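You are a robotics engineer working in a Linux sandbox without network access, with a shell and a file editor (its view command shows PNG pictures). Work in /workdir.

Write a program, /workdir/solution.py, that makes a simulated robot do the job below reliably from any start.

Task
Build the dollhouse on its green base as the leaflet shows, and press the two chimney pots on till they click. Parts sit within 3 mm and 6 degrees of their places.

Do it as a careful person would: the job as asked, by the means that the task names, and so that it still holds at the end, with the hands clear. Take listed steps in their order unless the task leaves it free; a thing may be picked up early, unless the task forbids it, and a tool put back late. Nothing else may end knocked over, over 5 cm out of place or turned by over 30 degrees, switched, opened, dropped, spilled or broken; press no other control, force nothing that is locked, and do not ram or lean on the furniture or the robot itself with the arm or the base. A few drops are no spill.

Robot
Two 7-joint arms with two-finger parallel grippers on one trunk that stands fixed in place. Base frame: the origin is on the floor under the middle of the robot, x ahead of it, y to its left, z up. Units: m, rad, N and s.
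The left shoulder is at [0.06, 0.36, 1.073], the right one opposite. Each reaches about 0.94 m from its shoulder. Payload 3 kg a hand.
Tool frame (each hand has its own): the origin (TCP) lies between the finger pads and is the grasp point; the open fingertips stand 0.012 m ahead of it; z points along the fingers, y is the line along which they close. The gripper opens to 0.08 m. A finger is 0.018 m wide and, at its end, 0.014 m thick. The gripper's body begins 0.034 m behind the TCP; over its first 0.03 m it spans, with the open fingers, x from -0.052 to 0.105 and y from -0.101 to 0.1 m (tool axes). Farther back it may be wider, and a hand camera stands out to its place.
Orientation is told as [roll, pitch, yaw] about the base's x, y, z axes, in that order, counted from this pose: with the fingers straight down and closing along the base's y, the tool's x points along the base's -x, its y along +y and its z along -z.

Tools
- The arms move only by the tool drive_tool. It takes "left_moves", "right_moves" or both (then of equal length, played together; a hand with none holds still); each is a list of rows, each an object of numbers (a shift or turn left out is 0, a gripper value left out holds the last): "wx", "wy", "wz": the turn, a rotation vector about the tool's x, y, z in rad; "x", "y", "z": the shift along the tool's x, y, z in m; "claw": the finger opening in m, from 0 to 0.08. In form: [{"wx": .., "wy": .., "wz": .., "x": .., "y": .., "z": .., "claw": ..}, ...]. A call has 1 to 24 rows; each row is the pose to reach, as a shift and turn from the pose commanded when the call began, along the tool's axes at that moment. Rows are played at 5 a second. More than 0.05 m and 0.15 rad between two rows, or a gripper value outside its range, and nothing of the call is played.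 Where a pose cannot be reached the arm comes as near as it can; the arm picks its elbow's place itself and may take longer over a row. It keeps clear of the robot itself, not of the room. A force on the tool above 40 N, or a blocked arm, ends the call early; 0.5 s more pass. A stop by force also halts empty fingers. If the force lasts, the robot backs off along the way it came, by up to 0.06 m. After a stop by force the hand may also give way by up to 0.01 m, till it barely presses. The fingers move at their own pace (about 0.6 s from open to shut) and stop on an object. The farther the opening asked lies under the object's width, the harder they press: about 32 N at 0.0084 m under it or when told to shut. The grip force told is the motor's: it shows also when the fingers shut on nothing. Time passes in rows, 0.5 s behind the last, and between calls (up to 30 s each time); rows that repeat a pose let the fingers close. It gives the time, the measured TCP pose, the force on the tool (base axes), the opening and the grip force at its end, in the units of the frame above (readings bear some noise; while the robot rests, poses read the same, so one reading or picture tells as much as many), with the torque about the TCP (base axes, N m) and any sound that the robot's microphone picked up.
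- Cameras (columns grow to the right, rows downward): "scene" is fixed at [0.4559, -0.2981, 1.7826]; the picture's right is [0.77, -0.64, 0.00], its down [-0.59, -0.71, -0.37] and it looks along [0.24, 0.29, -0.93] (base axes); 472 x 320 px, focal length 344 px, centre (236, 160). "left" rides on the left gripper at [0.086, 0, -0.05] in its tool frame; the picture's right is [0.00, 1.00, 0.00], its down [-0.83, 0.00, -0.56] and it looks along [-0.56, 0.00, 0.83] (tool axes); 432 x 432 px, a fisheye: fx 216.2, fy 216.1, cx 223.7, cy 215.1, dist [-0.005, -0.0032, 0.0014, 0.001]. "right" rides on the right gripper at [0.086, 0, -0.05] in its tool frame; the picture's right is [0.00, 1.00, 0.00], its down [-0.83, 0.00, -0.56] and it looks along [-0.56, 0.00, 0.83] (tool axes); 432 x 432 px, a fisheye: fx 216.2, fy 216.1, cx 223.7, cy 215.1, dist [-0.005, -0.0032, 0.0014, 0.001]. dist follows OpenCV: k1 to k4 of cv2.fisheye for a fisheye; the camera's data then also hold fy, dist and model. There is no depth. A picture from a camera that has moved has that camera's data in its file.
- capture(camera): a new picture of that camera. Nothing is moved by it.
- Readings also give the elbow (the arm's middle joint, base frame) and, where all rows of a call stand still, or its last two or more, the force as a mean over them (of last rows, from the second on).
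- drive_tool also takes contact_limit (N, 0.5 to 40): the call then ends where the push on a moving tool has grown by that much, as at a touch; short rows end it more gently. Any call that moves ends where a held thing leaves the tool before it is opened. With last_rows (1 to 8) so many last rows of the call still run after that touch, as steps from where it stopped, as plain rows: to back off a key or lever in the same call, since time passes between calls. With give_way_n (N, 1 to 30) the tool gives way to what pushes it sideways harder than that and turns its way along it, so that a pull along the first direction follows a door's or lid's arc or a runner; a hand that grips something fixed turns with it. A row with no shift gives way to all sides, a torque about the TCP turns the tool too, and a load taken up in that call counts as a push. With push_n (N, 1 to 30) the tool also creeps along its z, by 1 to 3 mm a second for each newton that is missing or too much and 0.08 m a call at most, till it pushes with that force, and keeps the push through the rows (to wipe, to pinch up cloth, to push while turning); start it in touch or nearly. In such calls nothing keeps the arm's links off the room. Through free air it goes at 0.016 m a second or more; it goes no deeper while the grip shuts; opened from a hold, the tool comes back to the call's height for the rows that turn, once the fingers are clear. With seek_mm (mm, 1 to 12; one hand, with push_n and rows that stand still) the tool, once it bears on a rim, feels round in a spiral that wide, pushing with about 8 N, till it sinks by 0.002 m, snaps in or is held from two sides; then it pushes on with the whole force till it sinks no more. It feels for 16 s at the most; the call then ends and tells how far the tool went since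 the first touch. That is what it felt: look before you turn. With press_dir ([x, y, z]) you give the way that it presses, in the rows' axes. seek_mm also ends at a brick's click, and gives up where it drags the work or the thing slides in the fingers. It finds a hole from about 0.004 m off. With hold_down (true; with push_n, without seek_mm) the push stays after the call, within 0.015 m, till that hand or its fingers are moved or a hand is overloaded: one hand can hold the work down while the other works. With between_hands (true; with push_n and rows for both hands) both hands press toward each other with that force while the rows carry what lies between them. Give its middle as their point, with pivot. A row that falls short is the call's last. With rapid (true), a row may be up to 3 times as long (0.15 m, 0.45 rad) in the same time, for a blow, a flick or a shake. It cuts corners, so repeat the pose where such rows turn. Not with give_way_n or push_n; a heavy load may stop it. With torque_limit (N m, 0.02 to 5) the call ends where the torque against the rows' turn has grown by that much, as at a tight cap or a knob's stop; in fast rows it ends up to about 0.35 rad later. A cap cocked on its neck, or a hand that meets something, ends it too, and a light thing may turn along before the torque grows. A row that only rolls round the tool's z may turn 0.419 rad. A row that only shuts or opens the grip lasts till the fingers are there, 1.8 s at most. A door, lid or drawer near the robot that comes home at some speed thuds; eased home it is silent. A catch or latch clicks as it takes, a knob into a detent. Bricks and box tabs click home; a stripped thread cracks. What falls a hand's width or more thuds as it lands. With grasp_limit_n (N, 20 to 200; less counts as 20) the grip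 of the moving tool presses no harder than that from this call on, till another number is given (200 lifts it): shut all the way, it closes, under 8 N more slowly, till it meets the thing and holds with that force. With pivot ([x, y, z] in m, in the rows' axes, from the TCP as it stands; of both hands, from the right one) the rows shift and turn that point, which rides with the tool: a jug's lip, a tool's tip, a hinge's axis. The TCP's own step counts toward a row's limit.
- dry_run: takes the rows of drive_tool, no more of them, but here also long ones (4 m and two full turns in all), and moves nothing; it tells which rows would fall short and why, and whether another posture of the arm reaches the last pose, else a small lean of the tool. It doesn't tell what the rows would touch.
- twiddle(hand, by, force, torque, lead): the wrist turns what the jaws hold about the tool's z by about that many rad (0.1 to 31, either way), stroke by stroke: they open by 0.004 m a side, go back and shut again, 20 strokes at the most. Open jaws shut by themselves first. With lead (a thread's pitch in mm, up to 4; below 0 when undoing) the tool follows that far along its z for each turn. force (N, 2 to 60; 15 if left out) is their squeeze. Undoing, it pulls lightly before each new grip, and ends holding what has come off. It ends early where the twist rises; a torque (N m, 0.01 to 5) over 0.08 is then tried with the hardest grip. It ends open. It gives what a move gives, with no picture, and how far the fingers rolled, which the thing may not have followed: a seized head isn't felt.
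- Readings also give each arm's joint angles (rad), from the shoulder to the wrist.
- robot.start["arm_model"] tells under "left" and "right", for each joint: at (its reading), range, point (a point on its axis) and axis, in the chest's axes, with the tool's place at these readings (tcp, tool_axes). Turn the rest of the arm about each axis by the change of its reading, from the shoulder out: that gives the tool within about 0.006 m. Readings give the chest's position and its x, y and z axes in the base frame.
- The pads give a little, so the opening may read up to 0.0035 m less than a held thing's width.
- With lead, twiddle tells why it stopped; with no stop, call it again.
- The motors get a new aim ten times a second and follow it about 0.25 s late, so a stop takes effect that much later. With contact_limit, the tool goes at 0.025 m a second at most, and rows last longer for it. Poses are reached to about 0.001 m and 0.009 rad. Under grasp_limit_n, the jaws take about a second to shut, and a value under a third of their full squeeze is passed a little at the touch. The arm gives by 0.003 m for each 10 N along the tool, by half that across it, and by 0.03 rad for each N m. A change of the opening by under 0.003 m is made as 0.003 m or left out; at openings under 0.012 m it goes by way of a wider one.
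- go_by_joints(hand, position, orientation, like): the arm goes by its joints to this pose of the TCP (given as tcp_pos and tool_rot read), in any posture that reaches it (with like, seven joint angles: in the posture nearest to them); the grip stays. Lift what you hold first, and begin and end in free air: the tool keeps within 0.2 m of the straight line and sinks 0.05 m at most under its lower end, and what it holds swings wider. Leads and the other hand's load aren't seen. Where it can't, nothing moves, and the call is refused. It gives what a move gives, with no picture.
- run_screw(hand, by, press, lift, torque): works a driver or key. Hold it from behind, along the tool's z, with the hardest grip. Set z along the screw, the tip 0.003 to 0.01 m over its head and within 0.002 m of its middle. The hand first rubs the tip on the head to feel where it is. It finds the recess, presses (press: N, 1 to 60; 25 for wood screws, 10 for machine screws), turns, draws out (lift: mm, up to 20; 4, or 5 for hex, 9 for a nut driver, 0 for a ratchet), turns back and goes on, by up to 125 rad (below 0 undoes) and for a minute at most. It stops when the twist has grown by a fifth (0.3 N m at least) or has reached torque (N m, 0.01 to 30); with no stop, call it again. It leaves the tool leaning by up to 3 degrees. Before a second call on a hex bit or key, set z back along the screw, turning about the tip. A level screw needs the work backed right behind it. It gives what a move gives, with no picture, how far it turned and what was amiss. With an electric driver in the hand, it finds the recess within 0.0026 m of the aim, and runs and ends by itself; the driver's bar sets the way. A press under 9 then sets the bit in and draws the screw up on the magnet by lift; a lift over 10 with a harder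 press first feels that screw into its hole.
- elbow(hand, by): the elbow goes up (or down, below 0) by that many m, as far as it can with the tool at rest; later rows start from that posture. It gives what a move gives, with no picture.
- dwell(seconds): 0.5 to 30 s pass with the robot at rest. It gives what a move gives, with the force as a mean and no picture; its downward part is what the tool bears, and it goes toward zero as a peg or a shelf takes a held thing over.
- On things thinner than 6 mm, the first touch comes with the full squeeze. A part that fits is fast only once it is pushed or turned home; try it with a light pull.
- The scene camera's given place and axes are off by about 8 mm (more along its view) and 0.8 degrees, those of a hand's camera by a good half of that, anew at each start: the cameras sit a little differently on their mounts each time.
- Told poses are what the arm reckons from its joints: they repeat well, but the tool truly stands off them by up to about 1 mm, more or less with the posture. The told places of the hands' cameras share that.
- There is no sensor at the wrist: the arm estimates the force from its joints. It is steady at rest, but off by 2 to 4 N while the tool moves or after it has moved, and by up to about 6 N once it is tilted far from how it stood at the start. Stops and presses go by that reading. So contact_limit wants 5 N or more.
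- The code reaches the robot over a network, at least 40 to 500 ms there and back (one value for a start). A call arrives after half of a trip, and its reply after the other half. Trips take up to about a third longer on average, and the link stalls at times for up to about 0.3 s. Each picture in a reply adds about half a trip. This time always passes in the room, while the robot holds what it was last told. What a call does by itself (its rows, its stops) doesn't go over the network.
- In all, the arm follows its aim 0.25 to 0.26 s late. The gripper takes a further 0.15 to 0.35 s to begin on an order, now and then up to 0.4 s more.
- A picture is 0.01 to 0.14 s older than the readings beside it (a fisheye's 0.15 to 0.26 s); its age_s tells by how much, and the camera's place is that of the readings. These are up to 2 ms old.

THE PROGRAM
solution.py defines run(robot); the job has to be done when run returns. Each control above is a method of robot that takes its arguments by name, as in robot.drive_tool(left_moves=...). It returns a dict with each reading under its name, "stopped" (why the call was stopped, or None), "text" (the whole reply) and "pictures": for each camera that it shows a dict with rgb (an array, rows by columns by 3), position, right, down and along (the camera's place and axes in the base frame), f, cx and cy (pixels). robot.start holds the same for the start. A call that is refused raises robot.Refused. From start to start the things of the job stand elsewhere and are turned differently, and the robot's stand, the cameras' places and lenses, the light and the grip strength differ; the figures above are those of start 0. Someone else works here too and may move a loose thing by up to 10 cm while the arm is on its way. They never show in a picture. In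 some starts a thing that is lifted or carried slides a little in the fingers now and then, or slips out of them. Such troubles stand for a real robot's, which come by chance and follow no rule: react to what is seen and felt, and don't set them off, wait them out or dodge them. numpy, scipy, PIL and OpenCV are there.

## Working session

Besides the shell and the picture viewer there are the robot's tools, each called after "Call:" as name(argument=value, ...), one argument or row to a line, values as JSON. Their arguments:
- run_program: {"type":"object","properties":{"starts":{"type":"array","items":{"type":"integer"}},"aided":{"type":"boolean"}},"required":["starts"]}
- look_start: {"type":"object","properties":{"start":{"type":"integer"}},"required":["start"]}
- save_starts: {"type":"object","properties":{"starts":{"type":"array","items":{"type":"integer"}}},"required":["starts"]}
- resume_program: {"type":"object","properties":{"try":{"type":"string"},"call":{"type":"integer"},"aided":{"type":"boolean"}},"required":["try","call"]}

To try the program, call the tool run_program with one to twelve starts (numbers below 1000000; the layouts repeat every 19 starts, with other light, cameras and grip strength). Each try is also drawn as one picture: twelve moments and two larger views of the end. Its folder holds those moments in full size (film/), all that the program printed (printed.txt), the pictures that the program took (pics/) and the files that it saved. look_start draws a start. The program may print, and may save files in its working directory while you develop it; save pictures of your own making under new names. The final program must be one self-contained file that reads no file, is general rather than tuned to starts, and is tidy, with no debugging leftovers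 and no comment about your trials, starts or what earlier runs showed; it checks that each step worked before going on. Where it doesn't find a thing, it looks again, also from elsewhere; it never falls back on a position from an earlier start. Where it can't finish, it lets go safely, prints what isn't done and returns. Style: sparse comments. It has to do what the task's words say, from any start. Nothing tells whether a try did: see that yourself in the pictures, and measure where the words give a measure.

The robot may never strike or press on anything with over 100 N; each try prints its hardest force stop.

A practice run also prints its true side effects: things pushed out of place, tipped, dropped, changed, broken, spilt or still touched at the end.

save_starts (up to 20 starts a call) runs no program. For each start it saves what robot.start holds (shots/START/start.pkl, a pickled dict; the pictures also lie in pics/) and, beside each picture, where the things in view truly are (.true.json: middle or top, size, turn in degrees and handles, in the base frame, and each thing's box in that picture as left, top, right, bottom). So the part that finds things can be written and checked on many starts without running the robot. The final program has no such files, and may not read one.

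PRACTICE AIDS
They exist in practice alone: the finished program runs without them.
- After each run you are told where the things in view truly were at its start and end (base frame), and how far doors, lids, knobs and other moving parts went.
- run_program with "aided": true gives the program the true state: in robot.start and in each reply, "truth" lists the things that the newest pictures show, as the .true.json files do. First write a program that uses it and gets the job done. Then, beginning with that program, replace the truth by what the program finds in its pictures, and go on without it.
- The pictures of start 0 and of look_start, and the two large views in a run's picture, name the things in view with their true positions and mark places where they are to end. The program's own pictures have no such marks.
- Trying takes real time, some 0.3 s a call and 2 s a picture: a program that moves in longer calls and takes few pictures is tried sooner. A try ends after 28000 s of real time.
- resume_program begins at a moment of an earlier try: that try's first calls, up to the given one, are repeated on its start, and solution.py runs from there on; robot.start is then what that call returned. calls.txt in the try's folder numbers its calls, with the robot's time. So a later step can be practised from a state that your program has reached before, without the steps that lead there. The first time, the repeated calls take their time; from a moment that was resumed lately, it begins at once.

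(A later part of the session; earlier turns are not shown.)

```bash
cd /workdir; cat src/a_geometry.py src/b_parts.py src/z_dev.py
```

```text
"""Builds the dollhouse from the leaflet with two arms and their hand cameras."""
import collections
import contextlib
import functools
import itertools

import cv2
import numpy as np
from scipy.spatial import ConvexHull, cKDTree
from scipy.spatial.transform import Rotation

MM = 0.001
UP = np.array([0.0, 0.0, 1.0])
TABLE = 0.72
FAINT_GROOVE = 0.12
SEATED = (0.002, 0.002, 0.002, 0.02, 0.02, 0.02)
RANDOM = np.random.default_rng(0)
inv = np.linalg.inv
norm = np.linalg.norm


# ---------------------------------------------------------------- geometry

def rot(vector):
    return cv2.Rodrigues(np.array(vector, float))[0]


def rotvec(R):
    return Rotation.from_matrix(R).as_rotvec()


def frame(p=(0, 0, 0), R=np.eye(3)):
    T = np.eye(4)
    T[:3, :3], T[:3, 3] = R, p
    return T


def flat(x, y, z, yaw=0.0):
    return frame((x, y, z), rot(yaw * UP))


def twisted(T, twist):
    return T @ frame(twist[:3], rot(twist[3:]))


def twist_between(A, B):
    D = inv(A) @ B
    return np.r_[D[:3, 3], rotvec(D[:3, :3])]


def shifted(T, by):
    return frame(by) @ T


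def near_pose(A, B, shift, turn):
    twist = twist_between(A, B)
    return norm(twist[:3]) < shift and norm(twist[3:]) < turn


def apply(T, points):
    return np.asarray(points) @ T[:3, :3].T + T[:3, 3]


def yaw_of(T):
    return np.arctan2(T[1, 0], T[0, 0])


def wrap(angle):
    return (angle + np.pi) % (2 * np.pi) - np.pi


def unit(v):
    return v / np.maximum(norm(v, axis=-1, keepdims=True), 1e-12)


def filled(profile):
    """A profile with its valleys filled up."""
    return np.minimum(np.maximum.accumulate(profile), np.maximum.accumulate(profile[::-1])[::-1])


def lattice(*spans, step=6):
    """Points that fill a box given in mm."""
    axes = [np.linspace(low, high, int(np.ceil(abs(high - low) / step)) + 1) for low, high in spans]
    return np.array(list(itertools.product(*axes))) * MM


class Solid:
    """A convex piece of one colour, from corners in mm."""

    def __init__(self, colour, corners):
        self.colour, self.corners = colour, np.array(corners, float) * MM
        faces = ConvexHull(self.corners).equations
        self.planes = faces[np.unique(faces.round(6) + 0.0, axis=0, return_index=True)[1]]

    def edges(self, spacing=2.5 * MM):
        on = abs(self.corners @ self.planes[:, :3].T + self.planes[:, 3]) < 1e-7
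        for i, j in itertools.combinations(range(len(self.planes)), 2):
            ends = self.corners[on[:, i] & on[:, j]]
            if len(ends) == 2:
                n = max(1, int(norm(ends[1] - ends[0]) / spacing))
                for k in (np.arange(n) + 0.5) / n:
                    yield np.r_[ends[0] + k * (ends[1] - ends[0]), unit(ends[1] - ends[0]),
                                self.planes[i, :3], self.planes[j, :3]]


def box(colour, xs, ys, zs):
    return Solid(colour, list(itertools.product(xs, ys, zs)))


def lathe(colour, x, y, profile, sides=12):
    turns = 2 * np.pi * np.arange(sides) / sides
    return Solid(colour, [(x + r * np.cos(t), y + r * np.sin(t), z) for r, z in profile for t in turns])


class Shape:
    """Solids and round holes (x, y, z of the rim, radius; mm), with points along their edges."""

    def __init__(self, solids, holes=()):
        self.solids = solids
        self.colours = np.array([COLOUR[s.colour] for s in solids])
        self.planes = np.vstack([s.planes for s in solids])
        self.first = np.cumsum([0] + [len(s.planes) for s in solids[:-1]])
        self.corners = np.vstack([s.corners for s in solids])
        self.low, self.high = self.corners.min(0), self.corners.max(0)
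        self.middle = (self.low + self.high) / 2
        self.radius = norm(self.corners - self.middle, axis=1).max()
        rows = [np.r_[e, k, 0] for k, s in enumerate(solids) for e in s.edges()]
        for (x, y, z, r), t in itertools.product(np.array(holes) * MM, np.arange(8) * np.pi / 4):
            out = np.array([np.cos(t), np.sin(t), 0])
            point = np.array([x, y, z]) + r * out
            owner = self.depths(point[None] - 1e-4 * UP)[0].argmin()
            rows.append(np.r_[point, np.cross(UP, out), UP, -out, owner, 1])
        rows = np.array(rows)
        self.points, self.tangents, self.face_a, self.face_b = np.split(rows[:, :12], 4, axis=1)
        self.owner, self.is_hole = rows[:, 12].astype(int), rows[:, 13] > 0

    def core(self):
        cloud = RANDOM.uniform(self.low, self.high, (2000, 3))
        return cloud[self.distance(cloud) < 0][:200]

    def depths(self, points):
        return np.maximum.reduceat(points @ self.planes[:, :3].T + self.planes[:, 3], self.first, axis=1)

    def distance(self, points):
        return self.depths(points).min(1)

    def cast(self, origin, rays):
        """Range, solid and face normal of the first hit of each ray."""
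        slope = rays @ self.planes[:, :3].T
        slope[slope == 0] = 1e-12
        t = -(self.planes[:, :3] @ origin + self.planes[:, 3]) / slope
        entries = np.where(slope < 0, t, -np.inf)
        enter = np.maximum.reduceat(entries, self.first, axis=1)
        leave = np.minimum.reduceat(np.where(slope > 0, t, np.inf), self.first, axis=1)
        enter = np.where((enter < leave) & (enter > 0), enter, np.inf)
        reach = enter.min(1)
        return reach, enter.argmin(1), self.planes[(entries == reach[:, None]).argmax(1), :3]


class Body:
    """A shape at a pose, which is relative to the carrier if it has one."""

    def __init__(self, name, shape, local=np.eye(4), carrier=None):
        self.name, self.shape, self.local, self.carrier = name, shape, local, carrier
        self.seated, self.stray, self.rest, self.spread = None, False, None, SEATED
        self.failed_holds, self.drags, self.grooves = [], 0, np.full(4, FAINT_GROOVE)

    @property
    def T(self):
        return self.carrier.T @ self.local if self.carrier else self.local

    @T.setter
    def T(self, T):
        self.local = inv(self.carrier.T) @ T if self.carrier else T

    def hand_to(self, carrier):
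        T, self.carrier = self.T, carrier
        self.T = T

    def set_loose(self):
        self.hand_to(None)
        self.stray = True

    def rides_on(self, other):
        return self is other or (isinstance(self.carrier, Body) and self.carrier.rides_on(other))

    def distance(self, points):
        return self.shape.distance(apply(inv(self.T), points))


def root_of(body):
    return root_of(body.carrier) if isinstance(body.carrier, Body) else body


def middle_of(body):
    return apply(body.T, body.shape.middle)


# ---------------------------------------------------------------- the parts, in mm
# x runs along the house's width, y toward its back; z = 0 is the face that a part rests on.

# log(R/G), log(B/G) and log(G) in shade and in light, and the spread of the two ratios
PALETTE = {
    'other': ((0.25, -0.31, 3.7), (0.22, -0.23, 4.7), (0.04, 0.045)),
    'brown': ((0.41, -0.44, 3.0), (0.32, -0.36, 4.25), (0.05, 0.06)),
    'green': ((-0.15, -0.52, 3.8), (-0.19, -0.51, 4.95), (0.06, 0.08)),
    'wood': ((0.27, -0.52, 4.35), (0.19, -0.37, 5.2), (0.04, 0.06)),
    'yellow': ((0.15, -0.48, 3.9), (0.12, -0.43, 5.2), (0.04, 0.09)),
    'blue': ((-0.06, -0.06, 3.7), (-0.21, 0.13, 5.0), (0.07, 0.09)),
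    'pink': ((0.49, -0.08, 3.5), (0.41, -0.02, 4.8), (0.05, 0.06)),
    'white': ((0.10, -0.16, 4.55), (0.07, -0.11, 5.35), (0.04, 0.055)),
    'glass': ((-0.06, -0.09, 4.2), (-0.15, -0.03, 5.0), (0.05, 0.05)),
    'red': ((0.94, -0.39, 3.1), (0.85, -0.20, 4.2), (0.10, 0.10)),
    'slate': ((-0.03, -0.01, 3.4), (-0.08, 0.12, 4.8), (0.05, 0.07)),
    'brick': ((0.54, -0.36, 3.7), (0.50, -0.34, 4.6), (0.06, 0.08)),
    'clay': ((0.60, -0.66, 3.7), (0.47, -0.45, 4.7), (0.06, 0.11)),
}
NAMES = list(PALETTE)
COLOUR = {name: k for k, name in enumerate(NAMES)}
BASE_GREEN = np.array([-0.18, -0.51, 4.75])
SIDES = (-1, 1)


def peg(x, y, z, length):
    return lathe('wood', x, y, [(2.7, z), (2.7, z + length - np.sign(length) * 2.5), (1.4, z + length)], 10)


def prism(colour, half_length, outline):
    return Solid(colour, [(s * half_length, y, z) for s in SIDES for y, z in outline])


def long_wall(left_sill, right_sill):
    spans = [(-95, -66.5, 70), (-66.5, -29.5, left_sill), (-29.5, 29.5, 70), (29.5, 66.5, right_sill), (66.5, 95, 70)]
    return Shape([box('pink', (a, b), (-4, 4), (0, top)) for a, b, top in spans]
                 + [peg(-75, 0, 0, -8), peg(75, 0, 0, -8), peg(0, 0, 70, 7)])


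def short_wall(colour, spans):
    return Shape([box(colour, (-4, 4), (a, b), (low, 70)) for a, b, low in spans]
                 + [peg(0, -30, 0, -8), peg(0, 30, 0, -8), peg(0, 0, 70, 7)])


def insert(height, panes, panel=()):
    """A door or window: two flanges on a core, with the panes and panel painted on them."""
    paint = [('glass', (a * s, b * s), zs, 7.6) for a, b, zs in panes for s in SIDES] + list(panel)
    return Shape([box('white', (-22, 22), (5 * s, 7.5 * s), (-4, height)) for s in SIDES]
                 + [box('white', (-17.6, 17.6), (-5, 5), (0, height))]
                 + [box(colour, xs, (7 * s, y * s), zs) for colour, xs, zs, y in paint for s in SIDES])


WALL_HOLES = [(x, y) for x in (-91, 0, 91) for y in (-34, 26)] + [(-75, 46), (75, 46)]
TOP_HOLES = [(-91, -4), (0, -4), (91, -4), (0, 46)]
BASE = Shape([box('green', (-110, 110), (-65, 65), (0, 18))],
             [(x, y, 18, 3.1) for x, y in WALL_HOLES + [(27, -22), (27, 14)]])
FLOOR = Shape([box('wood', (-100, 12.3), (-54, 54), (0, 9)), box('wood', (42, 100), (-54, 54), (0, 9)),
               box('wood', (12.3, 42), (-54, -17.7), (0, 9)), box('wood', (12.3, 42), (31.8, 54), (0, 9))],
              [(x, y, 9, 3.1) for x, y in WALL_HOLES + TOP_HOLES])
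DOOR_WALL, WINDOW_WALL = long_wall(10, 30), long_wall(30, 30)
SIDE_WALL = short_wall('yellow', [(-45, 45, 0)])
INNER_WALL = short_wall('blue', [(-45, -13, 0), (-13, 13, 50), (13, 45, 0)])
WINDOW = insert(40, [(1.5, 18, (0, 16.5)), (1.5, 18, (19.5, 36))])
DOOR = insert(60, [(2, 14, (30.5, 52))], [('red', (-18, 18), (0, 56), 7.55)])
STAIRS = Shape([box('red', (-13, 13), (9 * k - 31.5, 9 * k - 22.5), (0, 9.86 * (k + 1))) for k in range(7)]
               + [peg(0, -20, 0, -8), peg(0, 16, 0, -8)])
ROOF = Shape([prism('slate', 106, [(0, 47.5), (58.5 * s, 3.3), (56.5 * s, 0.7), (0, 43.4)]) for s in SIDES]
             + [prism('pink', 100, [(-54, 0), (54, 0), (0, 41)]), box('slate', (-30, 30), (-4, 4), (40, 62))]
             + [box('brick', (57 * s, 79 * s), (-11, 11), (35, 57.3)) for s in SIDES]
             + [peg(68 * s, 0, 57.3, 10) for s in SIDES])
POT = Shape([lathe('clay', 0, 0, profile, 20) for profile in
             ([(8.2, 0), (8.2, 8)], [(7.5, 8), (6.5, 21)], [(8.2, 21), (8.2, 24.5)])], [(0, 0, 24.5, 5.1)])
LONG_RACK = Shape([box('brown', (-140, 140), (-85, 69), (-14, 0))])
SHORT_RACK = Shape([box('brown', (-109, 109), (-52, 52), (-14, 0))])
BOARD_REST = Shape([box('brown', (54 * s, 66 * s), (-45, 45), (-18, 0)) for s in SIDES]
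                   + [box('brown', (-54, 54), (-10, 10), (-18, -12))])
STAIR_HOLDER = Shape([box('brown', (-23, 23), (-43, 43), (-14, 0))])


def symmetries(shape):
    count = 24 if shape is POT else 1 if shape in (STAIRS, DOOR_WALL, FLOOR) else 2
    return [flat(0, 0, 0, 2 * np.pi * k / count) for k in range(count)]


import os, pickle, time
DEV = dict(t=0, calls=0, n=0, log=None, truth=None, cpu=time.process_time(), txt=[])
def fmt(tw): return '[%.1f %.1f %.1f|%.0f %.0f %.0f]' % tuple(np.array(tw) * 1e3)
def note(*a):
    if DEV['log'] is None: DEV['log'] = open('log.txt' if DEV.get('live') else os.devnull, 'w')
    print('%5.0f c%d v%d' % (DEV['t'], DEV['calls'], DEV['n'] - 1), *a, file=DEV['log'], flush=True)
    if not DEV.get('live') and not DEV.get('quiet'): print(*a)
def trace(arm, reply):
    DEV['live'] = True
    if reply is not arm.robot.start: DEV['calls'] += 1
    DEV['t'] = reply.get('t', DEV['t'])
    if reply.get('pictures'): DEV['pic'] = reply['pictures'].get(arm.side); DEV['truth'] = reply.get('truth')
    if reply.get('stopped'): note('  STOP', str(reply['stopped']).replace('the force on the tool changed by as much as was asked','touch').split('; the commanded')[0][:150], arm.force)
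    if not reply.get('pictures'):
        for l in arm.text.split('\n'):
            if 'out of reach' in l: note('  SHORT', l.replace('out of reach, approached as far as the arm can', '')[:170])
        if abs(arm.joints[4]) > 1.6 and abs(arm.joints[4] - DEV.get('j5', 0)) > 0.2: note('  JOINTS', arm.side, arm.joints); DEV['j5'] = arm.joints[4]
    for line in arm.text.split('\n'):
        if reply is not arm.robot.start and not line.startswith(('t:', 'left', 'right', 'chest', 'stopped', 'camera')) and line.strip() and not reply.get('pictures'): note('  TEXT', line[:160])
def _state(b):
    S = b.scene; al = S.loose + S.riders
    return dict(bodies=[(x.local.copy(), x.carrier.carrier.side if x.carrier in (b.left.hold, b.right.hold) else al.index(x.carrier) if x.carrier else None) for x in al],
                world=[al.index(x) for x in S.world if x in al], seated=[bool(x.seated) for x in al], stray=[x.stray for x in al], steps=len(b.steps), calls=DEV['calls'],
                arms={a.side: (a.mount_error.copy(), a.tint.copy(), a.T.copy(), a.width, a.hold.local.copy()) for a in (b.left, b.right)})
def _restore(b, st):
    S = b.scene; al = S.loose + S.riders
    for x, (local, c) in zip(al, st['bodies']):
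        x.local, x.carrier = local.copy(), None if c is None else getattr(b, c).hold if isinstance(c, str) else al[c]
    for k, x in enumerate(al): x.seated = st['seated'][k] if 'seated' in st else x.carrier is b.base
    for k, x in enumerate(al): x.stray = st['stray'][k] if 'stray' in st else False
    for x in al:
        if x.seated: x.seated = min((s for s in b.steps if x in s.parts), key=lambda s: norm((b.base.T @ s.seat - x.T)[:3, 3]))
    S.world = [al[k] for k in st['world']]; b.steps = b.steps[len(b.steps) - st['steps']:]
    for a in (b.left, b.right): a.mount_error, a.tint = st['arms'][a.side][:2]; a.hold.local = st['arms'][a.side][4]
def _outset(b, pics, st):
    c = Builder(b.robot); _restore(c, st)
    views = [View(dict(p, rgb=cv2.imdecode(p['rgb'], 1)), getattr(b, side)) for side, p in pics]
    for v in views: v.hand = Body('hand', hand_shape(0.08), v.told @ inv(MOUNT))
    b.scene.outset = Outset(views, c.scene.world)
    for x, y in zip(b.scene.loose, c.scene.loose):
        if x.shape in (FLOOR, ROOF) and (x.carrier or x.stray): b.scene.world.append(Body('rest', BOARD_REST, y.T))
def record(label, view, b):
    if not DEV.get('live'): return
    os.makedirs('rec', exist_ok=True)
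    if label.startswith('post'):
        pickle.dump(_state(b), open('rec/%03d.post' % (DEV['n'] - 1), 'wb')); return
    pickle.dump(dict(label=label, pic=DEV['pic'], side=view.arm.side, state=_state(b), truth=DEV['truth']), open('rec/%03d.pk' % DEV['n'], 'wb')); DEV['n'] += 1
def checkpoint(b, part=None, spot=None):
    st = _state(b); name = 'step%02d' % (18 - len(b.steps))
    if part: st['lost'] = ((b.scene.loose + b.scene.riders).index(part), spot); name = 'drop%03d' % DEV['calls']
    else: note('#### step', 18 - len(b.steps), 'cpu %.0f' % (time.process_time() - DEV['cpu']))
    pickle.dump(st, open('rec/%s.st' % name, 'wb'))
def resume(b):
    os.makedirs('rec', exist_ok=True)
    if RESUME and b.left.robot.start.get('t', 0) > 1:
        st = pickle.loads(RESUME); _restore(b, st); DEV['calls'] = st['calls']; _outset(b, *st['outset'])
        b.right.easy_joints = [0.276, -0.171, 0.098, 2.344, 0.021, 0.969, 0.36]; b.left.easy_joints = [0.162, 0.031, 0.094, 2.269, -0.005, 0.841, 0.258]
        if 'lost' in st: part = (b.scene.loose + b.scene.riders)[st['lost'][0]]; part.rest = part.T; b.search(part, st['lost'][1]); a = b.steps[0].arm; a.grasp = grasps_for(part.shape)[5]; b.fell_home(b.steps[0], a, part) and b.steps.pop(0)
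        return True
RESUME = TEST = None
```

```bash
cd /workdir; cat src/c_vision.py; cat dev/inject.py; cat build.py
```

```text
# ---------------------------------------------------------------- seeing

MOUNT = frame((0.086, 0, -0.05), np.array([[0, -0.8274, -0.5617], [1, 0, 0], [0, -0.5617, 0.8274]]))


class View:
    """A hand camera's picture. The arm holds the camera's calibration."""

    def __init__(self, picture, arm, hand=None):
        axes = np.column_stack([picture['right'], picture['down'], picture['along']])
        self.told = frame(picture['position'], Rotation.from_matrix(axes).as_matrix())
        self.arm, self.hand, self.error = arm, hand, np.zeros(6)
        self.focal = np.array([picture['f'], picture['fy']])
        self.centre = np.array([picture['cx'], picture['cy']])
        self.lens = np.r_[np.array(picture['dist'])[::-1], 1]
        self.rgb, self.maps = picture['rgb'][:, :, :3].astype(np.float32), {}
        red, green, blue = np.moveaxis(np.log(cv2.GaussianBlur(self.rgb, (0, 0), 0.7) + 5), 2, 0)
        self.tones = np.dstack([red - green, blue - green, green])
        self.palm_row = self.project(apply(self.told @ inv(MOUNT), (0.022, 0, -0.034)))[1] - self.centre[1]

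    @property
    def T(self):
        return twisted(self.told, self.arm.mount_error + self.error)

    def project(self, points):
        p = apply(inv(self.T), points)
        r = np.hypot(p[..., 0], p[..., 1]) + 1e-12
        angle = np.arctan2(r, p[..., 2])
        bent = angle * np.polyval(self.lens, np.minimum(angle, 1.3) ** 2)
        return self.centre + self.focal * p[..., :2] * (bent / r)[..., None]

    def rays(self, pixels):
        q = (pixels - self.centre) / self.focal
        angle = bent = norm(q, axis=-1) + 1e-12
        for _ in range(3):
            angle = bent / np.polyval(self.lens, angle ** 2)
        return np.concatenate([q * (np.sin(angle) / bent)[..., None], np.cos(angle)[..., None]], -1) @ self.T[:3, :3].T

    def shows(self, pixels, margin=0):
        """Inside the lens circle and above the gripper's body."""
        u, v = np.moveaxis(pixels - self.centre, -1, 0)
        height, width = self.rgb.shape[:2]
        return ((np.hypot(u, v) < 218 - margin) & (v < self.palm_row - u * u / 750 - margin / 2) & (pixels[..., 1] > margin)
                & (pixels[..., 0] > margin) & (pixels[..., 0] < width - 1 - margin))

    def behind_fingers(self, pixels):
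        u, v = np.moveaxis(pixels - self.centre, -1, 0)
        return (v > 45) & (abs(u) > 60)

    def likeness(self, colour):
        shade, light, spread = (np.float32(v) for v in PALETTE[colour])
        tones = self.tones - np.float32(self.arm.tint)
        lit = np.clip((tones[..., 2:] - shade[2]) / (light[2] - shade[2]), 0, 1)
        off = (((tones - shade - lit * (light - shade)) / np.float32([*spread, 0.15])) ** 2).sum(2)
        return 1 / (1 + off / 8) ** 4

    def map(self, colour):
        """How surely each pixel has this colour rather than that of the table or a rack."""
        if 'ground' not in self.maps:
            self.maps['ground'] = np.maximum(self.likeness('other'), self.likeness('brown'))
        if colour not in self.maps:
            like = self.likeness(colour)
            self.maps[colour] = like / (like + 0.05 + self.maps['ground'] * (COLOUR[colour] > 1))
        return self.maps[colour]

    def has(self, colours, at):
        values = np.zeros(at.shape[:-1], np.float32)
        for k in set(colours):
            values[colours == k] = sample(self.map(NAMES[k]), at[colours == k])
        return values

    def cast(self, rays, bodies):
        """Range, body, solid, colour and normal of what each ray meets first."""
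        n, eye = len(rays), self.T[:3, 3]
        reach, which, solid = np.full(n, np.inf), np.full(n, -1), np.full(n, -1)
        colour, normal = np.zeros(n, int), np.zeros((n, 3))
        for k, body in enumerate(list(bodies) + [self.hand] * bool(self.hand)):
            T, shape = body.T, body.shape
            to = apply(T, shape.middle) - eye
            near = np.flatnonzero(norm(to - np.maximum(rays @ to, 0)[:, None] * rays, axis=1) < shape.radius)
            t, s, face = shape.cast(apply(inv(T), eye), rays[near] @ T[:3, :3])
            first = t < reach[near]
            hit = near[first]
            reach[hit], which[hit], solid[hit] = t[first], k, s[first]
            colour[hit], normal[hit] = shape.colours[s[first]], face[first] @ T[:3, :3].T
        return reach, which, solid, colour, normal


def sample(image, at):
    grid = at.reshape(-1, 2).astype(np.float32)
    count = len(grid)
    grid = np.resize(grid, (count // 1000 + 1, 1000, 2))
    values = cv2.remap(image, grid, None, cv2.INTER_LINEAR, borderMode=cv2.BORDER_REPLICATE)
    return values.reshape(-1, *image.shape[2:])[:count].reshape(at.shape[:-1] + image.shape[2:])


class Edges:
    """The edge points of one body that a view should show, and the colours on both sides."""

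    def __init__(self, view, body, world):
        self.view, self.body = view, body
        T, shape, eye = body.T, body.shape, view.T[:3, 3]
        points = apply(T, shape.points)
        tangents, face_a, face_b = (v @ T[:3, :3].T for v in (shape.tangents, shape.face_a, shape.face_b))
        sight = unit(points - eye)
        front_a, front_b = (face_a * sight).sum(1) < 0, (face_b * sight).sum(1) < 0
        crease = front_a & front_b & ((face_a * face_b).sum(1) < 0.6)
        pixels = view.project(points)
        along = (view.project(points + 1e-4 * tangents) - pixels) / 1e-4
        across = unit(along[:, ::-1] * [1, -1])
        outward = view.project(points + 1e-4 * np.where(shape.is_hole[:, None], face_b, face_a + face_b)) - pixels
        across *= np.sign((across * outward).sum(1) + 1e-12)[:, None]
        usable = np.where(shape.is_hole, (face_a * sight).sum(1) < -0.3, crease | (front_a != front_b))
        k = np.flatnonzero(usable & view.shows(pixels, 5) & (norm(along, axis=1) > 250))
        probes = np.vstack([pixels[k] - 2 * across[k], pixels[k] + 2 * across[k], pixels[k]])
        (_, _, reach), *sides = (np.split(v, 3) for v in view.cast(view.rays(probes), world))
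        which, solid, colour, normal = sides
        own = [(which[i] == world.index(body)) & (solid[i] == shape.owner[k]) for i in (0, 1)]
        seam = (colour[0] == colour[1]) & ((normal[0] * normal[1]).sum(1) > 0.8)
        clear = reach > norm(points[k] - eye, axis=1) - 0.7 * MM
        by_hand = (which[0] == len(world)) | (which[1] == len(world))
        good = np.where(shape.is_hole[k], own[0], own[0] & ~seam & (own[1] == crease[k])) & clear & ~by_hand
        k = k[good]
        self.index, self.local, self.across = k, shape.points[k], across[k]
        self.inside, self.outside, self.is_hole = colour[0][good], colour[1][good], shape.is_hole[k]
        self.weight = np.minimum(norm(along[k], axis=1) * 2.5 * MM / 4, 1.5)

    def scan(self, reach):
        """Finds the likeliest places of each edge point across its edge."""
        view, across = self.view, self.across
        self.origin = view.project(apply(self.body.T, self.local))
        steps = np.arange(-reach - 2.5, reach + 2.6, 0.5)
        line = self.origin[:, None] + steps[:, None] * across[:, None]
        side = (across[:, ::-1] * [1, -1])[:, None] * np.where(self.is_hole, 0.4, 1.2)[:, None, None]
        profile = sum(sample(view.rgb, line + k * side) for k in (-1, 0, 1)) / 3
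        change = profile[:, 6:-4] + profile[:, 7:-3] - profile[:, 4:-6] - profile[:, 3:-7]
        slope = norm(change, axis=2)
        strength = slope / (norm(profile[:, 5:-5], axis=2) + 40)
        strength = strength ** 2 / (strength ** 2 + 0.12 ** 2)
        darker = profile[:, 9:-1].sum(2) < 0.9 * profile[:, 1:-9].sum(2)
        strength *= np.where(self.is_hole[:, None], darker, self.plausible(line[:, 1:-9], line[:, 9:-1]))
        strength *= view.shows(line[:, 5:-5], 2)
        left, mid, right = slope[:, :-2], slope[:, 1:-1], slope[:, 2:]
        peaks = np.where((mid > left) & (mid >= right), strength[:, 1:-1], 0)
        places = steps[6:-6] + 0.25 * np.clip((right - left) / np.maximum(2 * mid - left - right, 1e-6), -1, 1)
        best = np.argsort(-peaks, axis=1)[:, :4]
        self.places, self.odds = np.take_along_axis(places, best, 1), np.take_along_axis(peaks, best, 1)

    def plausible(self, inner, outer):
        has = self.view.has
        beyond = np.where(self.outside[:, None] > 1, has(self.outside, outer), 1 - has(self.inside, outer))
        return (0.12 + 0.88 * has(self.inside, inner)) * (0.3 + 0.7 * beyond)

    def match(self, blur):
        """Each point's way to its edge in px, and the belief in it."""
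        self.points = apply(self.body.T, self.local)
        pixels = self.view.project(self.points)
        gaps = self.places - ((pixels - self.origin) * self.across).sum(1)[:, None]
        odds = self.odds * np.exp(-0.5 * (gaps / blur) ** 2)
        total = odds.sum(1) + 1e-9
        return pixels, (odds * gaps).sum(1) / total, total / (total + 0.12)


class Free:
    """A pose to be fitted, with the spread (m, rad; its own axes) that it may have about its guess."""

    def __init__(self, body, spread, guess=None):
        self.body, self.spread = body, np.array(spread, float)
        self.guess = body.T if guess is None else guess


def fit(views, free, world, blurs=(4, 2, 1), seen=None, calibrate=False):
    """Moves the free bodies till their edges lie on those in the views; gives the edges."""
    seen = seen or [b for b in world if any(b.rides_on(f.body) for f in free)]
    arms = list({id(v.arm): v.arm for v in views}.values()) * calibrate
    loose = views * (len(views) > 1)
    spreads = ([f.spread for f in free] + [[0.006] * 3 + [0.02] * 3] * len(arms)
               + [[0.0004] * 3 + [0.0012] * 3] * len(loose))
    stiffness = 1 / np.concatenate(spreads) ** 2
    for blur in blurs:
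        edges = [e for e in (Edges(v, b, world) for v in views for b in seen) if len(e.local)]
        for e in edges:
            e.scan(3 * blur)
        for sharp in (1, 0.85, 0.7, 0.6, 0.6):
            H = np.diag(stiffness)
            g = -stiffness * np.concatenate([twist_between(f.guess, f.body.T) for f in free]
                                            + [a.mount_error for a in arms] + [v.error for v in loose])
            for e in edges:
                pixels, gap, belief = e.match(blur * sharp)
                pull = np.column_stack([((e.view.project(e.points + 1e-5 * axis) - pixels) * e.across).sum(1)
                                        for axis in np.eye(3)]) / 1e-5

                def lever(T):
                    return np.hstack([pull @ T[:3, :3], np.cross(e.points - T[:3, 3], pull) @ T[:3, :3]])

                J = np.zeros((len(gap), len(spreads), 6))
                movers = [k for k, f in enumerate(free) if e.body.rides_on(f.body)]
                for k in movers:
                    J[:, k] = lever(free[k].body.T)
                if arms:
                    J[:, len(free) + arms.index(e.view.arm)] = -lever(e.view.T)
                if loose:
                    J[:, len(free) + len(arms) + loose.index(e.view)] = -lever(e.view.T)
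                J = J.reshape(len(gap), -1)
                weight = belief * e.weight / max(blur, 1) ** 2
                H += J.T @ (J * weight[:, None])
                g += J.T @ (weight * gap)
            steps = iter(np.linalg.solve(H, g).reshape(-1, 6))
            for f in free:
                f.body.T = twisted(f.body.T, next(steps))
            for a in arms:
                a.mount_error = a.mount_error + next(steps)
            for v in loose:
                v.error = v.error + next(steps)
    for f, spread in zip(free, np.sqrt(np.diag(inv(H))).reshape(-1, 6)):
        f.doubt = spread
    return edges


def support(edges, body=None):
    """The share of edge points that lie on a fitting edge in the pictures, and their number."""
    edges = [e for e in edges if body is None or e.body is body]
    count = sum(e.weight.sum() for e in edges)
    return sum(e.match(0.8)[2] @ e.weight for e in edges) / max(count, 1), count


def best_fit(views, free, seeds, world, blurs, seen=None, check=lambda: True):
    """Fits a pose from several beginnings and keeps the best; gives its share of matched edges."""
    results, errors = [], [v.error for v in views]
    for T in seeds:
        free.body.T = free.guess = T
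        share, count = support(fit(views, [free], world, blurs, seen))
        results.append((share * check(), count, free.body.T))
        for v, error in zip(views, errors):
            v.error = error
    usual = np.median([count for _, count, _ in results]) + 1
    share, _, free.body.T = max(results, key=lambda r: r[0] * min(r[1] / usual, 1) ** 0.5)
    return share


def top_view(views, colour, z, xs, ys):
    """A colour's mean map on a level plane; what stands at that height is sharp in it."""
    points = np.stack(np.broadcast_arrays(xs[None], ys[:, None], z), -1)
    total, weights = 0, 1e-3
    for view in views:
        pixels = view.project(points)
        steep = np.maximum(-unit(points - view.T[:3, 3])[..., 2], 0)
        weight = view.shows(pixels) * ~view.behind_fingers(pixels) * steep ** 4
        total, weights = total + weight * sample(view.map(colour), pixels), weights + weight
    return (total / (weights + 0.05)).astype(np.float32)


def candidates(body, layers, views, world, area, count):
    """Poses on the table where the outlines of the body and its riders best match the colours."""
    cell = 2 * MM
    xs, ys = (np.arange(low, high, cell) for low, high in area)
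    solids = [(s.colour, apply(inv(body.T) @ b.T, s.corners)) for b in world if b.rides_on(body) for s in b.shape.solids]
    half = int(max(norm(corners[:, :2], axis=1).max() for _, corners in solids) / cell) + 7
    yaws = np.radians(np.arange(0, 360, 4 if body.shape is not POT else 360))
    scores = np.zeros((len(yaws), len(ys), len(xs)), np.float32)
    for colour, z in layers:
        outlines = [corners[corners[:, 2] > z * MM] for c, corners in solids if c == colour]
        outlines = [corners for corners in outlines if len(corners)]
        seen = top_view(views, colour, body.T[2, 3] + z * MM, xs, ys)
        for score, yaw in zip(scores, yaws if outlines else ()):
            inside = np.zeros((2 * half + 1,) * 2, np.uint8)
            for corners in outlines:
                cells = (corners @ rot(yaw * UP).T)[:, :2] / cell + half
                cv2.fillConvexPoly(inside, cv2.convexHull(np.int32(cells * 16)), 1, shift=4)
            ring = cv2.dilate(inside, cv2.getStructuringElement(cv2.MORPH_ELLIPSE, (11, 11))) - inside
            rim = inside * cv2.dilate(ring, np.ones((9, 9)))
            kernel = (inside / inside.sum() + rim / rim.sum()) / 2 - ring / ring.sum()
            score += cv2.filter2D(seen, -1, kernel, borderType=cv2.BORDER_CONSTANT)
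    poses = []
    for _ in range(count):
        k, j, i = np.unravel_index(scores.argmax(), scores.shape)
        poses.append((flat(xs[i], ys[j], body.T[2, 3], yaws[k]), scores[k, j, i] / len(layers)))
        scores[abs(wrap(yaws - yaws[k])) < 1.2, max(j - 9, 0):j + 10, max(i - 9, 0):i + 10] = -1
    return poses


class Proxy:
    def __init__(s, b, prob):
        s.real, s.b, s.prob, s.due, s.clock = b.robot, b, prob, {}, {}
        s.rng = np.random.default_rng(SEED + sum(int(p['rgb'].sum()) for p in b.robot.start.get('pictures', {}).values()))
    def __getattr__(s, k): return getattr(s.real, k)
    def drive_tool(s, **kw):
        arm = s.b.left if 'left_moves' in kw else s.b.right; key = arm.side + '_moves'; rows = kw[key]; part = arm.load
        if part is not None and part not in s.due:
            s.due[part] = s.rng.uniform(0.9, 5.5) if s.rng.random() < s.prob.get(part.name, s.prob['*']) else np.inf
        if part is not None and s.due[part] < np.inf:
            k = int(s.due[part] / 0.2)
            if k < len(rows) and not kw.get('contact_limit'):
                s.due[part] = np.inf; k = max(k, 0)
                rows = rows[:k] + [dict(r, claw=min(arm.width + 0.006, 0.08)) for r in (rows[k:k + 2] + rows[-1:])[:2]]
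                s.real.drive_tool(**{key: rows}); DEV['calls'] += 1
                reply = dict(s.real.drive_tool(**{key: [{'claw': 0.0}] * 3})); reply['stopped'] = 'INJECTED: the held thing left the tool'
                return reply
            s.due[part] -= 0.2 * len(rows) + 0.6
        return s.real.drive_tool(**kw)
def TEST(b):
    b.robot = b.left.robot = b.right.robot = Proxy(b, PROB)
    for k in range(3):
        try:
            b.build(); print('done'); return
        except (Trouble, Dropped, b.robot.Refused) as trouble:
            note('END', repr(trouble)); b.give_up(); print('Stopped:', trouble, len(b.steps))
            step = b.steps.pop(0); b.survey = lambda: None; globals()['RESUME'] = None
            if step.parts[0].shape not in (SIDE_WALL, INNER_WALL, POT, WINDOW, DOOR) or not b.steps: return
            for p in step.parts: p.seated |= p.stray
SEED, PROB = 0, {'*': 0.0, 'side wall': 0.6, 'inner wall': 0.6, 'roof': 0.7, 'chimney pot': 0.7, 'door': 0.3}
import glob,sys,re
final='final' in sys.argv
out=''
for f in sorted(glob.glob('/workdir/src/*.py')):
    if final and 'z_dev' in f: continue
    out+=''.join(l for l in open(f) if not(final and l.rstrip().endswith('# DEV')))
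for a in sys.argv[1:]:
    if a.endswith('.py'): out+=open(a).read()
    if a.endswith('.st'):
        sys.path.insert(0,'/workdir/dev'); from outset import *; import base64
        st=pickle.load(open(a,'rb')); st['outset']=outset_of(a.split('/rec/')[0]); out+='import base64; RESUME = base64.b64decode(%r)\n'%base64.b64encode(pickle.dumps(st))
open('/workdir/solution.py','w').write(out); compile(out,'s','exec'); print(len(out.splitlines()),'lines')
```

```bash
cd /workdir/dev; cat plan_t.py; cat bench.py; cat story.sh; cat rec.py; ls ../runs | tail -50
```

```text
from stray import *
class Stop(Exception): pass
def dry(b,step,part):
    t=time.time(); out=[]; d=lambda p:'%.1f w%.0f %s'%(p.cost,p.grasp.width*1e3,(p.hold[:3,3]*1e3).round())
    def take(arm,plan):
        arm.T=part.T@plan.grasp.pose; arm.load=part; arm.grasp=plan.grasp
    def pick(arm,p,plan):
        out.append('%s %s skew %.1f'%(arm.side,d(plan),norm(twist_between(plan.grasp.pose,plan.hold)[3:]))); take(arm,plan); return True
    def ho(g,tk,plan):
        out.append(d(plan)); g.load=None; tk.T=part.T@plan.hold; tk.load=part; tk.grasp=plan.grasp; return True
    b.pick,b.hand_over=pick,ho
    try: b.fetch(step)
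    except Trouble as e: out.append('FAIL '+str(e))
    for a in b.arms: a.load=None
    return ' > '.join(out)+' %.0fs'%(time.time()-t)
def prepare(b,part):
    k=next(k for k,s in enumerate(b.steps) if part in s.parts); S=b.scene
    if k: b.base.T=plan_site(b.left,b.right,b.base,[x for x in S.world if x is not part])[-1]
    for s in b.steps[:k]:
        p=[x for x in s.parts if not x.seated and x is not part][0]; p.carrier,p.local,p.seated=b.base,s.seat,True
        if p not in S.world: S.world.append(p)
    b.steps=b.steps[k:]; return b.steps[0]
if __name__=='__main__':
    for a in sys.argv[1:]:
        run,_,which=a.partition(':')
        if which.startswith('v'):
            _,_,idx=which.partition(','); b,arm,views,part=case(run,int(which[1:].split(',')[0]),int(idx)); W=[x for x in b.scene.world if x is not part]
            ok=track_down(part,views,W,middle_of(part)[:2]); part.stray=True
            print(run[-3:],part.name,ok,part.T[2,:3].round(2),dry(b,b.steps[0],part),flush=True); continue
        for j,(k,idx,name,h) in enumerate(cases(run)):
            if which and str(j) not in which: continue
            b,arm,views,part=case(run,k,idx); W=[x for x in b.scene.world if x is not part]
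            ok=track_down(part,views,W,middle_of(part)[:2]); b.scene.world=W+[part]; part.stray=True
            print(run[-3:],j,name,ok,part.T[2,:3].round(2),dry(b,prepare(b,part),part),flush=True)
"""finder benchmark: python bench.py TAG [case ...]; results in /tmp/bench/TAG_*.pk, reference in dev/ref.pk"""
import os; os.environ['OMP_NUM_THREADS']=os.environ['OPENBLAS_NUM_THREADS']='1'
from fin import *
import multiprocessing as mp
cv2.setNumThreads(1)
def all_cases():
    C={}
    for f in sorted(glob.glob('/workdir/runs/0[2-9][0-9]_start*/log.txt')):
        run=f.split('/')[3]
        if run[:3] in ('020','021','022','023','024') or os.path.exists('/workdir/runs/%s/origin'%run): continue
        for l in open(f):
            m=re.search(r' c(\d+) v(\d+) DROP (\d+)',l)
            if m and os.path.exists('/workdir/runs/%s/rec/%03d.pk'%(run,int(m[2])+4)): C['%s:%d'%(run.split('start')[1],int(m[2])+4)]=(run,int(m[2])+4,int(m[3]),int(m[1]))
    C['800:0']=None
    return C
def open_case(name,nv=4):
    c=all_cases()[name]
    if c is None:
        b,part=case800(); return b,part,fviews('027_start800',[166,168,170,173,177,180,183,185][:nv],b),middle_of(part)
    run,k,idx,call=c; b,arm,views,part=case(run,k+nv-4,idx,nv)
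    f=[f for f in glob.glob('/workdir/runs/%s/rec/drop*.st'%run) if 0<=int(f.split('drop')[-1][:-3])-call<4][0]
    part.rest=part.T
    return b,part,views,pickle.load(open(f,'rb'))['lost'][1]
def apart(shape,A,B):
    pts=lambda T:apply(T,shape.corners)
    return cKDTree(pts(A)).query(pts(B))[0].mean()*1e3
def one(a):
    tag,name=a; t=time.time(); b,part,views,spot=open_case(name); out=[]
    lib.note=lambda *a:out.append(' '.join(str(x) for x in a))
    ok=b.locate(part,views,spot) if hasattr(b,'locate') else track_down(part,views,b.scene,spot[:2])
    pickle.dump((ok,[x.T for x in b.scene.loose+b.scene.riders],part.T,out),open('/tmp/bench/%s_%s.pk'%(tag,name),'wb'))
    return name,part.name,ok,apart(part.shape,part.T,REF[name]) if REF.get(name) is not None else None,[o for o in out if 'guess' not in o and 'flat' not in o],time.time()-t
REF=pickle.load(open('ref.pk','rb')) if os.path.exists('ref.pk') else {}
if __name__=='__main__':
    os.makedirs('/tmp/bench',exist_ok=True); tag=sys.argv[1]; names=sys.argv[2:] or list(all_cases()); good=0
    with mp.Pool(2,maxtasksperchild=3) as P:
        for name,pn,ok,d,out,t in P.imap(one,[(tag,n) for n in names]):
            fine=ok and d is not None and d<2.5 or (name in REF and REF[name] is None and not ok); good+=fine
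            print('ok ' if fine else '???',name,ok,'%.1f'%d if d is not None else '-',re.sub(r' +',' ',' |'.join(out))[:260],'%.0fs'%t,flush=True)
    print(good,'of',len(names))
#!/bin/bash
# one line per drop: what happened till the next step
for d in /workdir/runs/$1*; do echo -n "== ${d##*start}"; awk '
/DROP/{ on=1; s=$0; sub(/.*DROP [0-9]+ /,"",s); sub(/ rest.*/,"",s); gsub(/ +/," ",s); printf "\n %s %s DROP %s", $2,$3,s; next}
/####/{ if(on) printf " OK"; on=0; next}
/END/{ s=$0; sub(/.*END /,"",s); printf " END %s",substr(s,10,28); on=0; next}
!on{next}
/track/{ s=$0; sub(/.*track [a-z ]+/,"",s); gsub(/ +/," ",s); if($3!=lv) printf " | %s T%s",$3,s; next}
/==/{ s=$0; sub(/.*== /,"",s); n=split(s,a," "); sub(/.*lean /,"L",s); sub(/ cost /,"c",s); gsub(/ +/," ",s); sub(/skew \[ ?-?0\. +-?0\. +-?[03]\.1? ?\]/,"",s); printf " P%s",s; next}
/HANDOVER/{printf " H"; next} /DRAG/{printf " DRAG"; next} /IN LINE/{printf " INLINE"; next} /MISS/{printf " MISS"; next} /TURNED/{printf " TURN"; next} /LAY/{printf " LAY"; next} /RECHECK/{printf " RECHECK"; next} /UNWIND/{printf " UNW"; next} /STOP/{printf " s"; next} /SLID/{printf " SLID"}
' $d/log.txt; echo; done
from lib import *
class FR:
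    def __init__(s): s.start={k+'_'+n:v for k in('left','right') for n,v in dict(tcp_pos=[0,0,0],tool_rot=[0,0,0],contact_force=[0,0,0],width=0,**{'joint angles':[0]*7}).items()}
trace=lambda *a:None
import lib; lib.trace=trace
def load(run,n,post=True):
    run=run if '/' in run else '/workdir/runs/'+run
    d=pickle.load(open('%s/rec/%03d.pk'%(run,n),'rb')); st=d['state']; f='%s/rec/%03d.post'%(run,n)
    if post and os.path.exists(f): st=pickle.load(open(f,'rb'))
    b=Builder(FR()); lib._restore(b,st)
    for a in (b.left,b.right):
        a.T,a.width=st['arms'][a.side][2:4]; a.load=next((x for x in b.scene.world if x.carrier is a.hold),None)
    arm=getattr(b,d['side']); v=View(d['pic'],arm,arm.body()); v.name='%d %s'%(n,d['label']); v.truth=d['truth']
    return b,arm,v
def edges_of(b,v,bodies=None):
    E=[e for e in (Edges(v,x,b.scene.world) for x in bodies or b.scene.world if x.shape.solids[0].colour!='brown') if len(e.local)]
    for e in E: e.scan(4)
    return E
if __name__=='__main__':
    run=sys.argv[1]; ims=[]; s=2; crop=(0,0,432,380); raw=False
    for a in sys.argv[2:]:
        if a[0]=='s': s=int(a[1:])
        elif a[0]=='c': crop=eval(a[1:])
        elif a=='raw': raw=not raw
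        else:
            b,arm,v=load(run,int(a)); ims.append(draw(v,[] if raw else edges_of(b,v),s,crop))
    save('/workdir/v/a.png',tile(ims,min(len(ims),max(1,1800//ims[0].shape[1]))))
022_start404
022_start405
022_start406
022_start407
022_start408
022_start409
022_start410
022_start411
023_start300
024_start500
024_start501
024_start502
024_start503
024_start504
024_start505
024_start506
024_start507
024_start508
024_start509
024_start510
024_start511
025_start600
025_start601
025_start602
025_start603
025_start604
025_start605
025_start606
025_start607
025_start608
025_start609
025_start610
025_start611
026_start700
026_start701
026_start702
026_start703
026_start704
026_start705
026_start706
026_start707
026_start708
026_start709
026_start710
026_start711
027_start800
027_start801
027_start802
027_start803
028_start800
```

```bash
cd /workdir/dev; sleep 240; tail -22 o1.txt; ps aux | grep bench | wc -l
```

```text
??? 708:56 True -  root short rack 0.81/1266 [-0.7 0.3 -0.3|-1 -0 3] | track side wall 0.78 [0.643 0.191 0.769] up [0. 0. 1.] 19s
??? 708:62 True -  root short rack 0.81/1266 [-0.5 0.3 -0.4|-2 -1 3] | track side wall 0.80 [0.643 0.19 0.769] up [-0. -0. 1.] 19s
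??? 708:80 True -  root base 0.63/1389 [-0.1 0.1 -0.0|1 -1 1] | root floor 0.71/674 [0.1 -0.9 -0.4|-1 1 13] | near door wall 0.39/230 0.72 [-0.2 1.0 -0.0|-106 3 1] | KNOCKED door wall | near door 0.47/149 0.66 [-0.0 2.3 0.4|-113 -4 -7] | KNOCKED door | near window 0.45/121 0.64 29s
??? 708:122 True -  root short rack 0.80/542 [-0.5 1.0 -0.7|-2 0 2] | track side wall 0.80 [0.674 0.3 0.769] up [ 0. -0. 1.] 21s
??? 708:137 True -  root base 0.69/1557 [0.6 0.8 -0.5|3 -0 0] | track side wall 0.75 [0.692 0.147 0.765] up [-0. 1. 0.] 26s
??? 708:162 True -  root base 0.73/1268 [0.5 0.6 -0.7|-0 -2 -3] | track roof 0.79 [ 0.721 -0.202 0.771] up [0.09 0.01 1. ] 33s
??? 709:50 True -  root base 0.71/992 [0.7 1.3 -0.4|5 -2 2] | root long rack 0.77/557 [-0.7 0.8 -0.5|-5 1 -5] | root short rack 0.71/1024 [-0.7 0.4 -0.4|-0 -1 2] | near window 0.66/100 0.66 [0.3 -0.7 0.8|-29 -1 -28] | near inner wall 0.44/257 0.81 [0.3 0.2 0.2|4 110 -1] | KNOCK 28s
??? 709:110 True -  root short rack 0.82/976 [-0.6 0.1 -0.8|-2 0 6] | track inner wall 0.82 [0.589 0.222 0.769] up [ 0. -0. 1.] 23s
??? 709:182 True -  root chimney pot 0.81/78 [0.2 0.5 0.1|-0 -0 -0] | track chimney pot 0.85 [ 0.752 -0.445 0.733] up [ 0.03 -0.01 1. ] 15s
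??? 709:197 True -  track chimney pot 0.73 [ 0.714 -0.197 0.728] up [-0.01 -1. -0.03] 16s
??? 710:35 True -  root long rack 0.71/1018 [-0.5 0.6 0.2|-4 -0 -0] | root short rack 0.74/1459 [-0.5 0.0 0.0|-0 1 -3] | near window 0.58/121 0.60 [-0.2 -3.0 1.5|-84 -12 4] | track door 0.71 [0.833 0.346 0.741] up [-0. 1. -0.02] 31s
??? 710:57 True -  root base 0.73/931 [0.4 0.2 -0.1|3 -0 1] | root floor 0.85/472 [0.5 0.0 0.2|-1 3 6] | root floor 0.80/637 [-0.2 -0.7 0.2|-2 -1 -0] | track side wall 0.81 [ 0.708 -0.092 0.739] up [-0.95 -0.17 -0.26] 25s
??? 710:155 True -  root base 0.62/1194 [-0.4 0.6 0.5|3 -0 2] | root floor 0.54/592 [-2.5 1.3 0.8|-3 -0 -40] | root long rack 0.65/391 [-1.0 0.8 0.4|-3 0 -1] | near side wall 0.23/258 0.34 [8.9 1.6 9.7|-85 -94 65] | near door 0.62/162 0.62 [-0.7 0.2 1.5|-3 3 -3] | near window 0. 29s
??? 710:246 False -  root short rack 0.78/283 [0.9 0.8 0.1|-0 -2 2] | track side wall 0.23 [0.791 0.473 0.778] up [ 0.28 0.01 -0.96] 22s
??? 711:30 True -  root base 0.70/1129 [-0.3 0.2 -0.0|-2 2 0] | root long rack 0.76/616 [0.0 -0.3 0.8|-2 -1 -0] | near door wall 0.61/494 0.61 [0.4 0.6 0.1|7 -1 -0] | near staircase 0.67/181 0.67 [0.2 0.0 -1.0|9 1 4] | track door 0.68 [0.821 0.1 0.776] up [-0.01 -0.01 1. ] 38s
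??? 711:48 True -  root base 0.68/1270 [0.8 -0.1 0.2|0 -0 -1] | root floor 0.81/860 [0.4 -0.0 0.0|-0 -1 1] | near window 0.67/176 0.68 [-0.0 0.4 0.1|13 12 5] | near staircase 0.62/353 0.62 [-0.1 0.2 -0.7|10 3 5] | track side wall 0.73 [ 0.777 -0.04 0.777] up [0.15 0.1 0.98] 26s
??? 711:94 True -  near staircase 0.54/85 0.53 [3.1 1.5 -0.9|18 -93 -127] | track side wall 0.83 [0.691 0.067 0.786] up [-0. 0.99 -0.11] 21s
??? 711:116 True -  root base 0.37/1299 [2.2 10.0 2.6|-4 2 18] | root short rack 0.82/381 [-0.5 -0.2 -0.7|-1 0 -1] | near side wall 0.22/356 0.31 [-14.2 -0.1 8.0|-52 304 -102] | near floor 0.28/497 0.74 [0.4 9.5 5.8|-129 1 4] | KNOCKED floor | near window wall 0.23/236 0.70 [-0. 39s
??? 711:154 True -  near side wall 0.25/377 0.37 [-6.8 2.3 10.6|-43 236 -33] | track inner wall 0.83 [0.625 0.309 0.769] up [-0. 0. 1.] 21s
??? 800:94 False -  track inner wall 0.08 [0.628 0.363 0.76 ] up [-0.01 0.03 1. ] 15s
??? 800:0 True -  root long rack 0.77/610 [0.3 0.6 -1.0|-4 1 -1] | root short rack 0.67/1021 [-0.4 -0.2 -0.5|-0 -1 -1] | near side wall 0.38/272 0.70 [-1.3 -0.1 1.3|-2 -227 -1] | KNOCKED side wall | track side wall 0.81 [0.625 0.308 0.769] up [0.62 0. 0.79] 25s
0 of 38
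1
```

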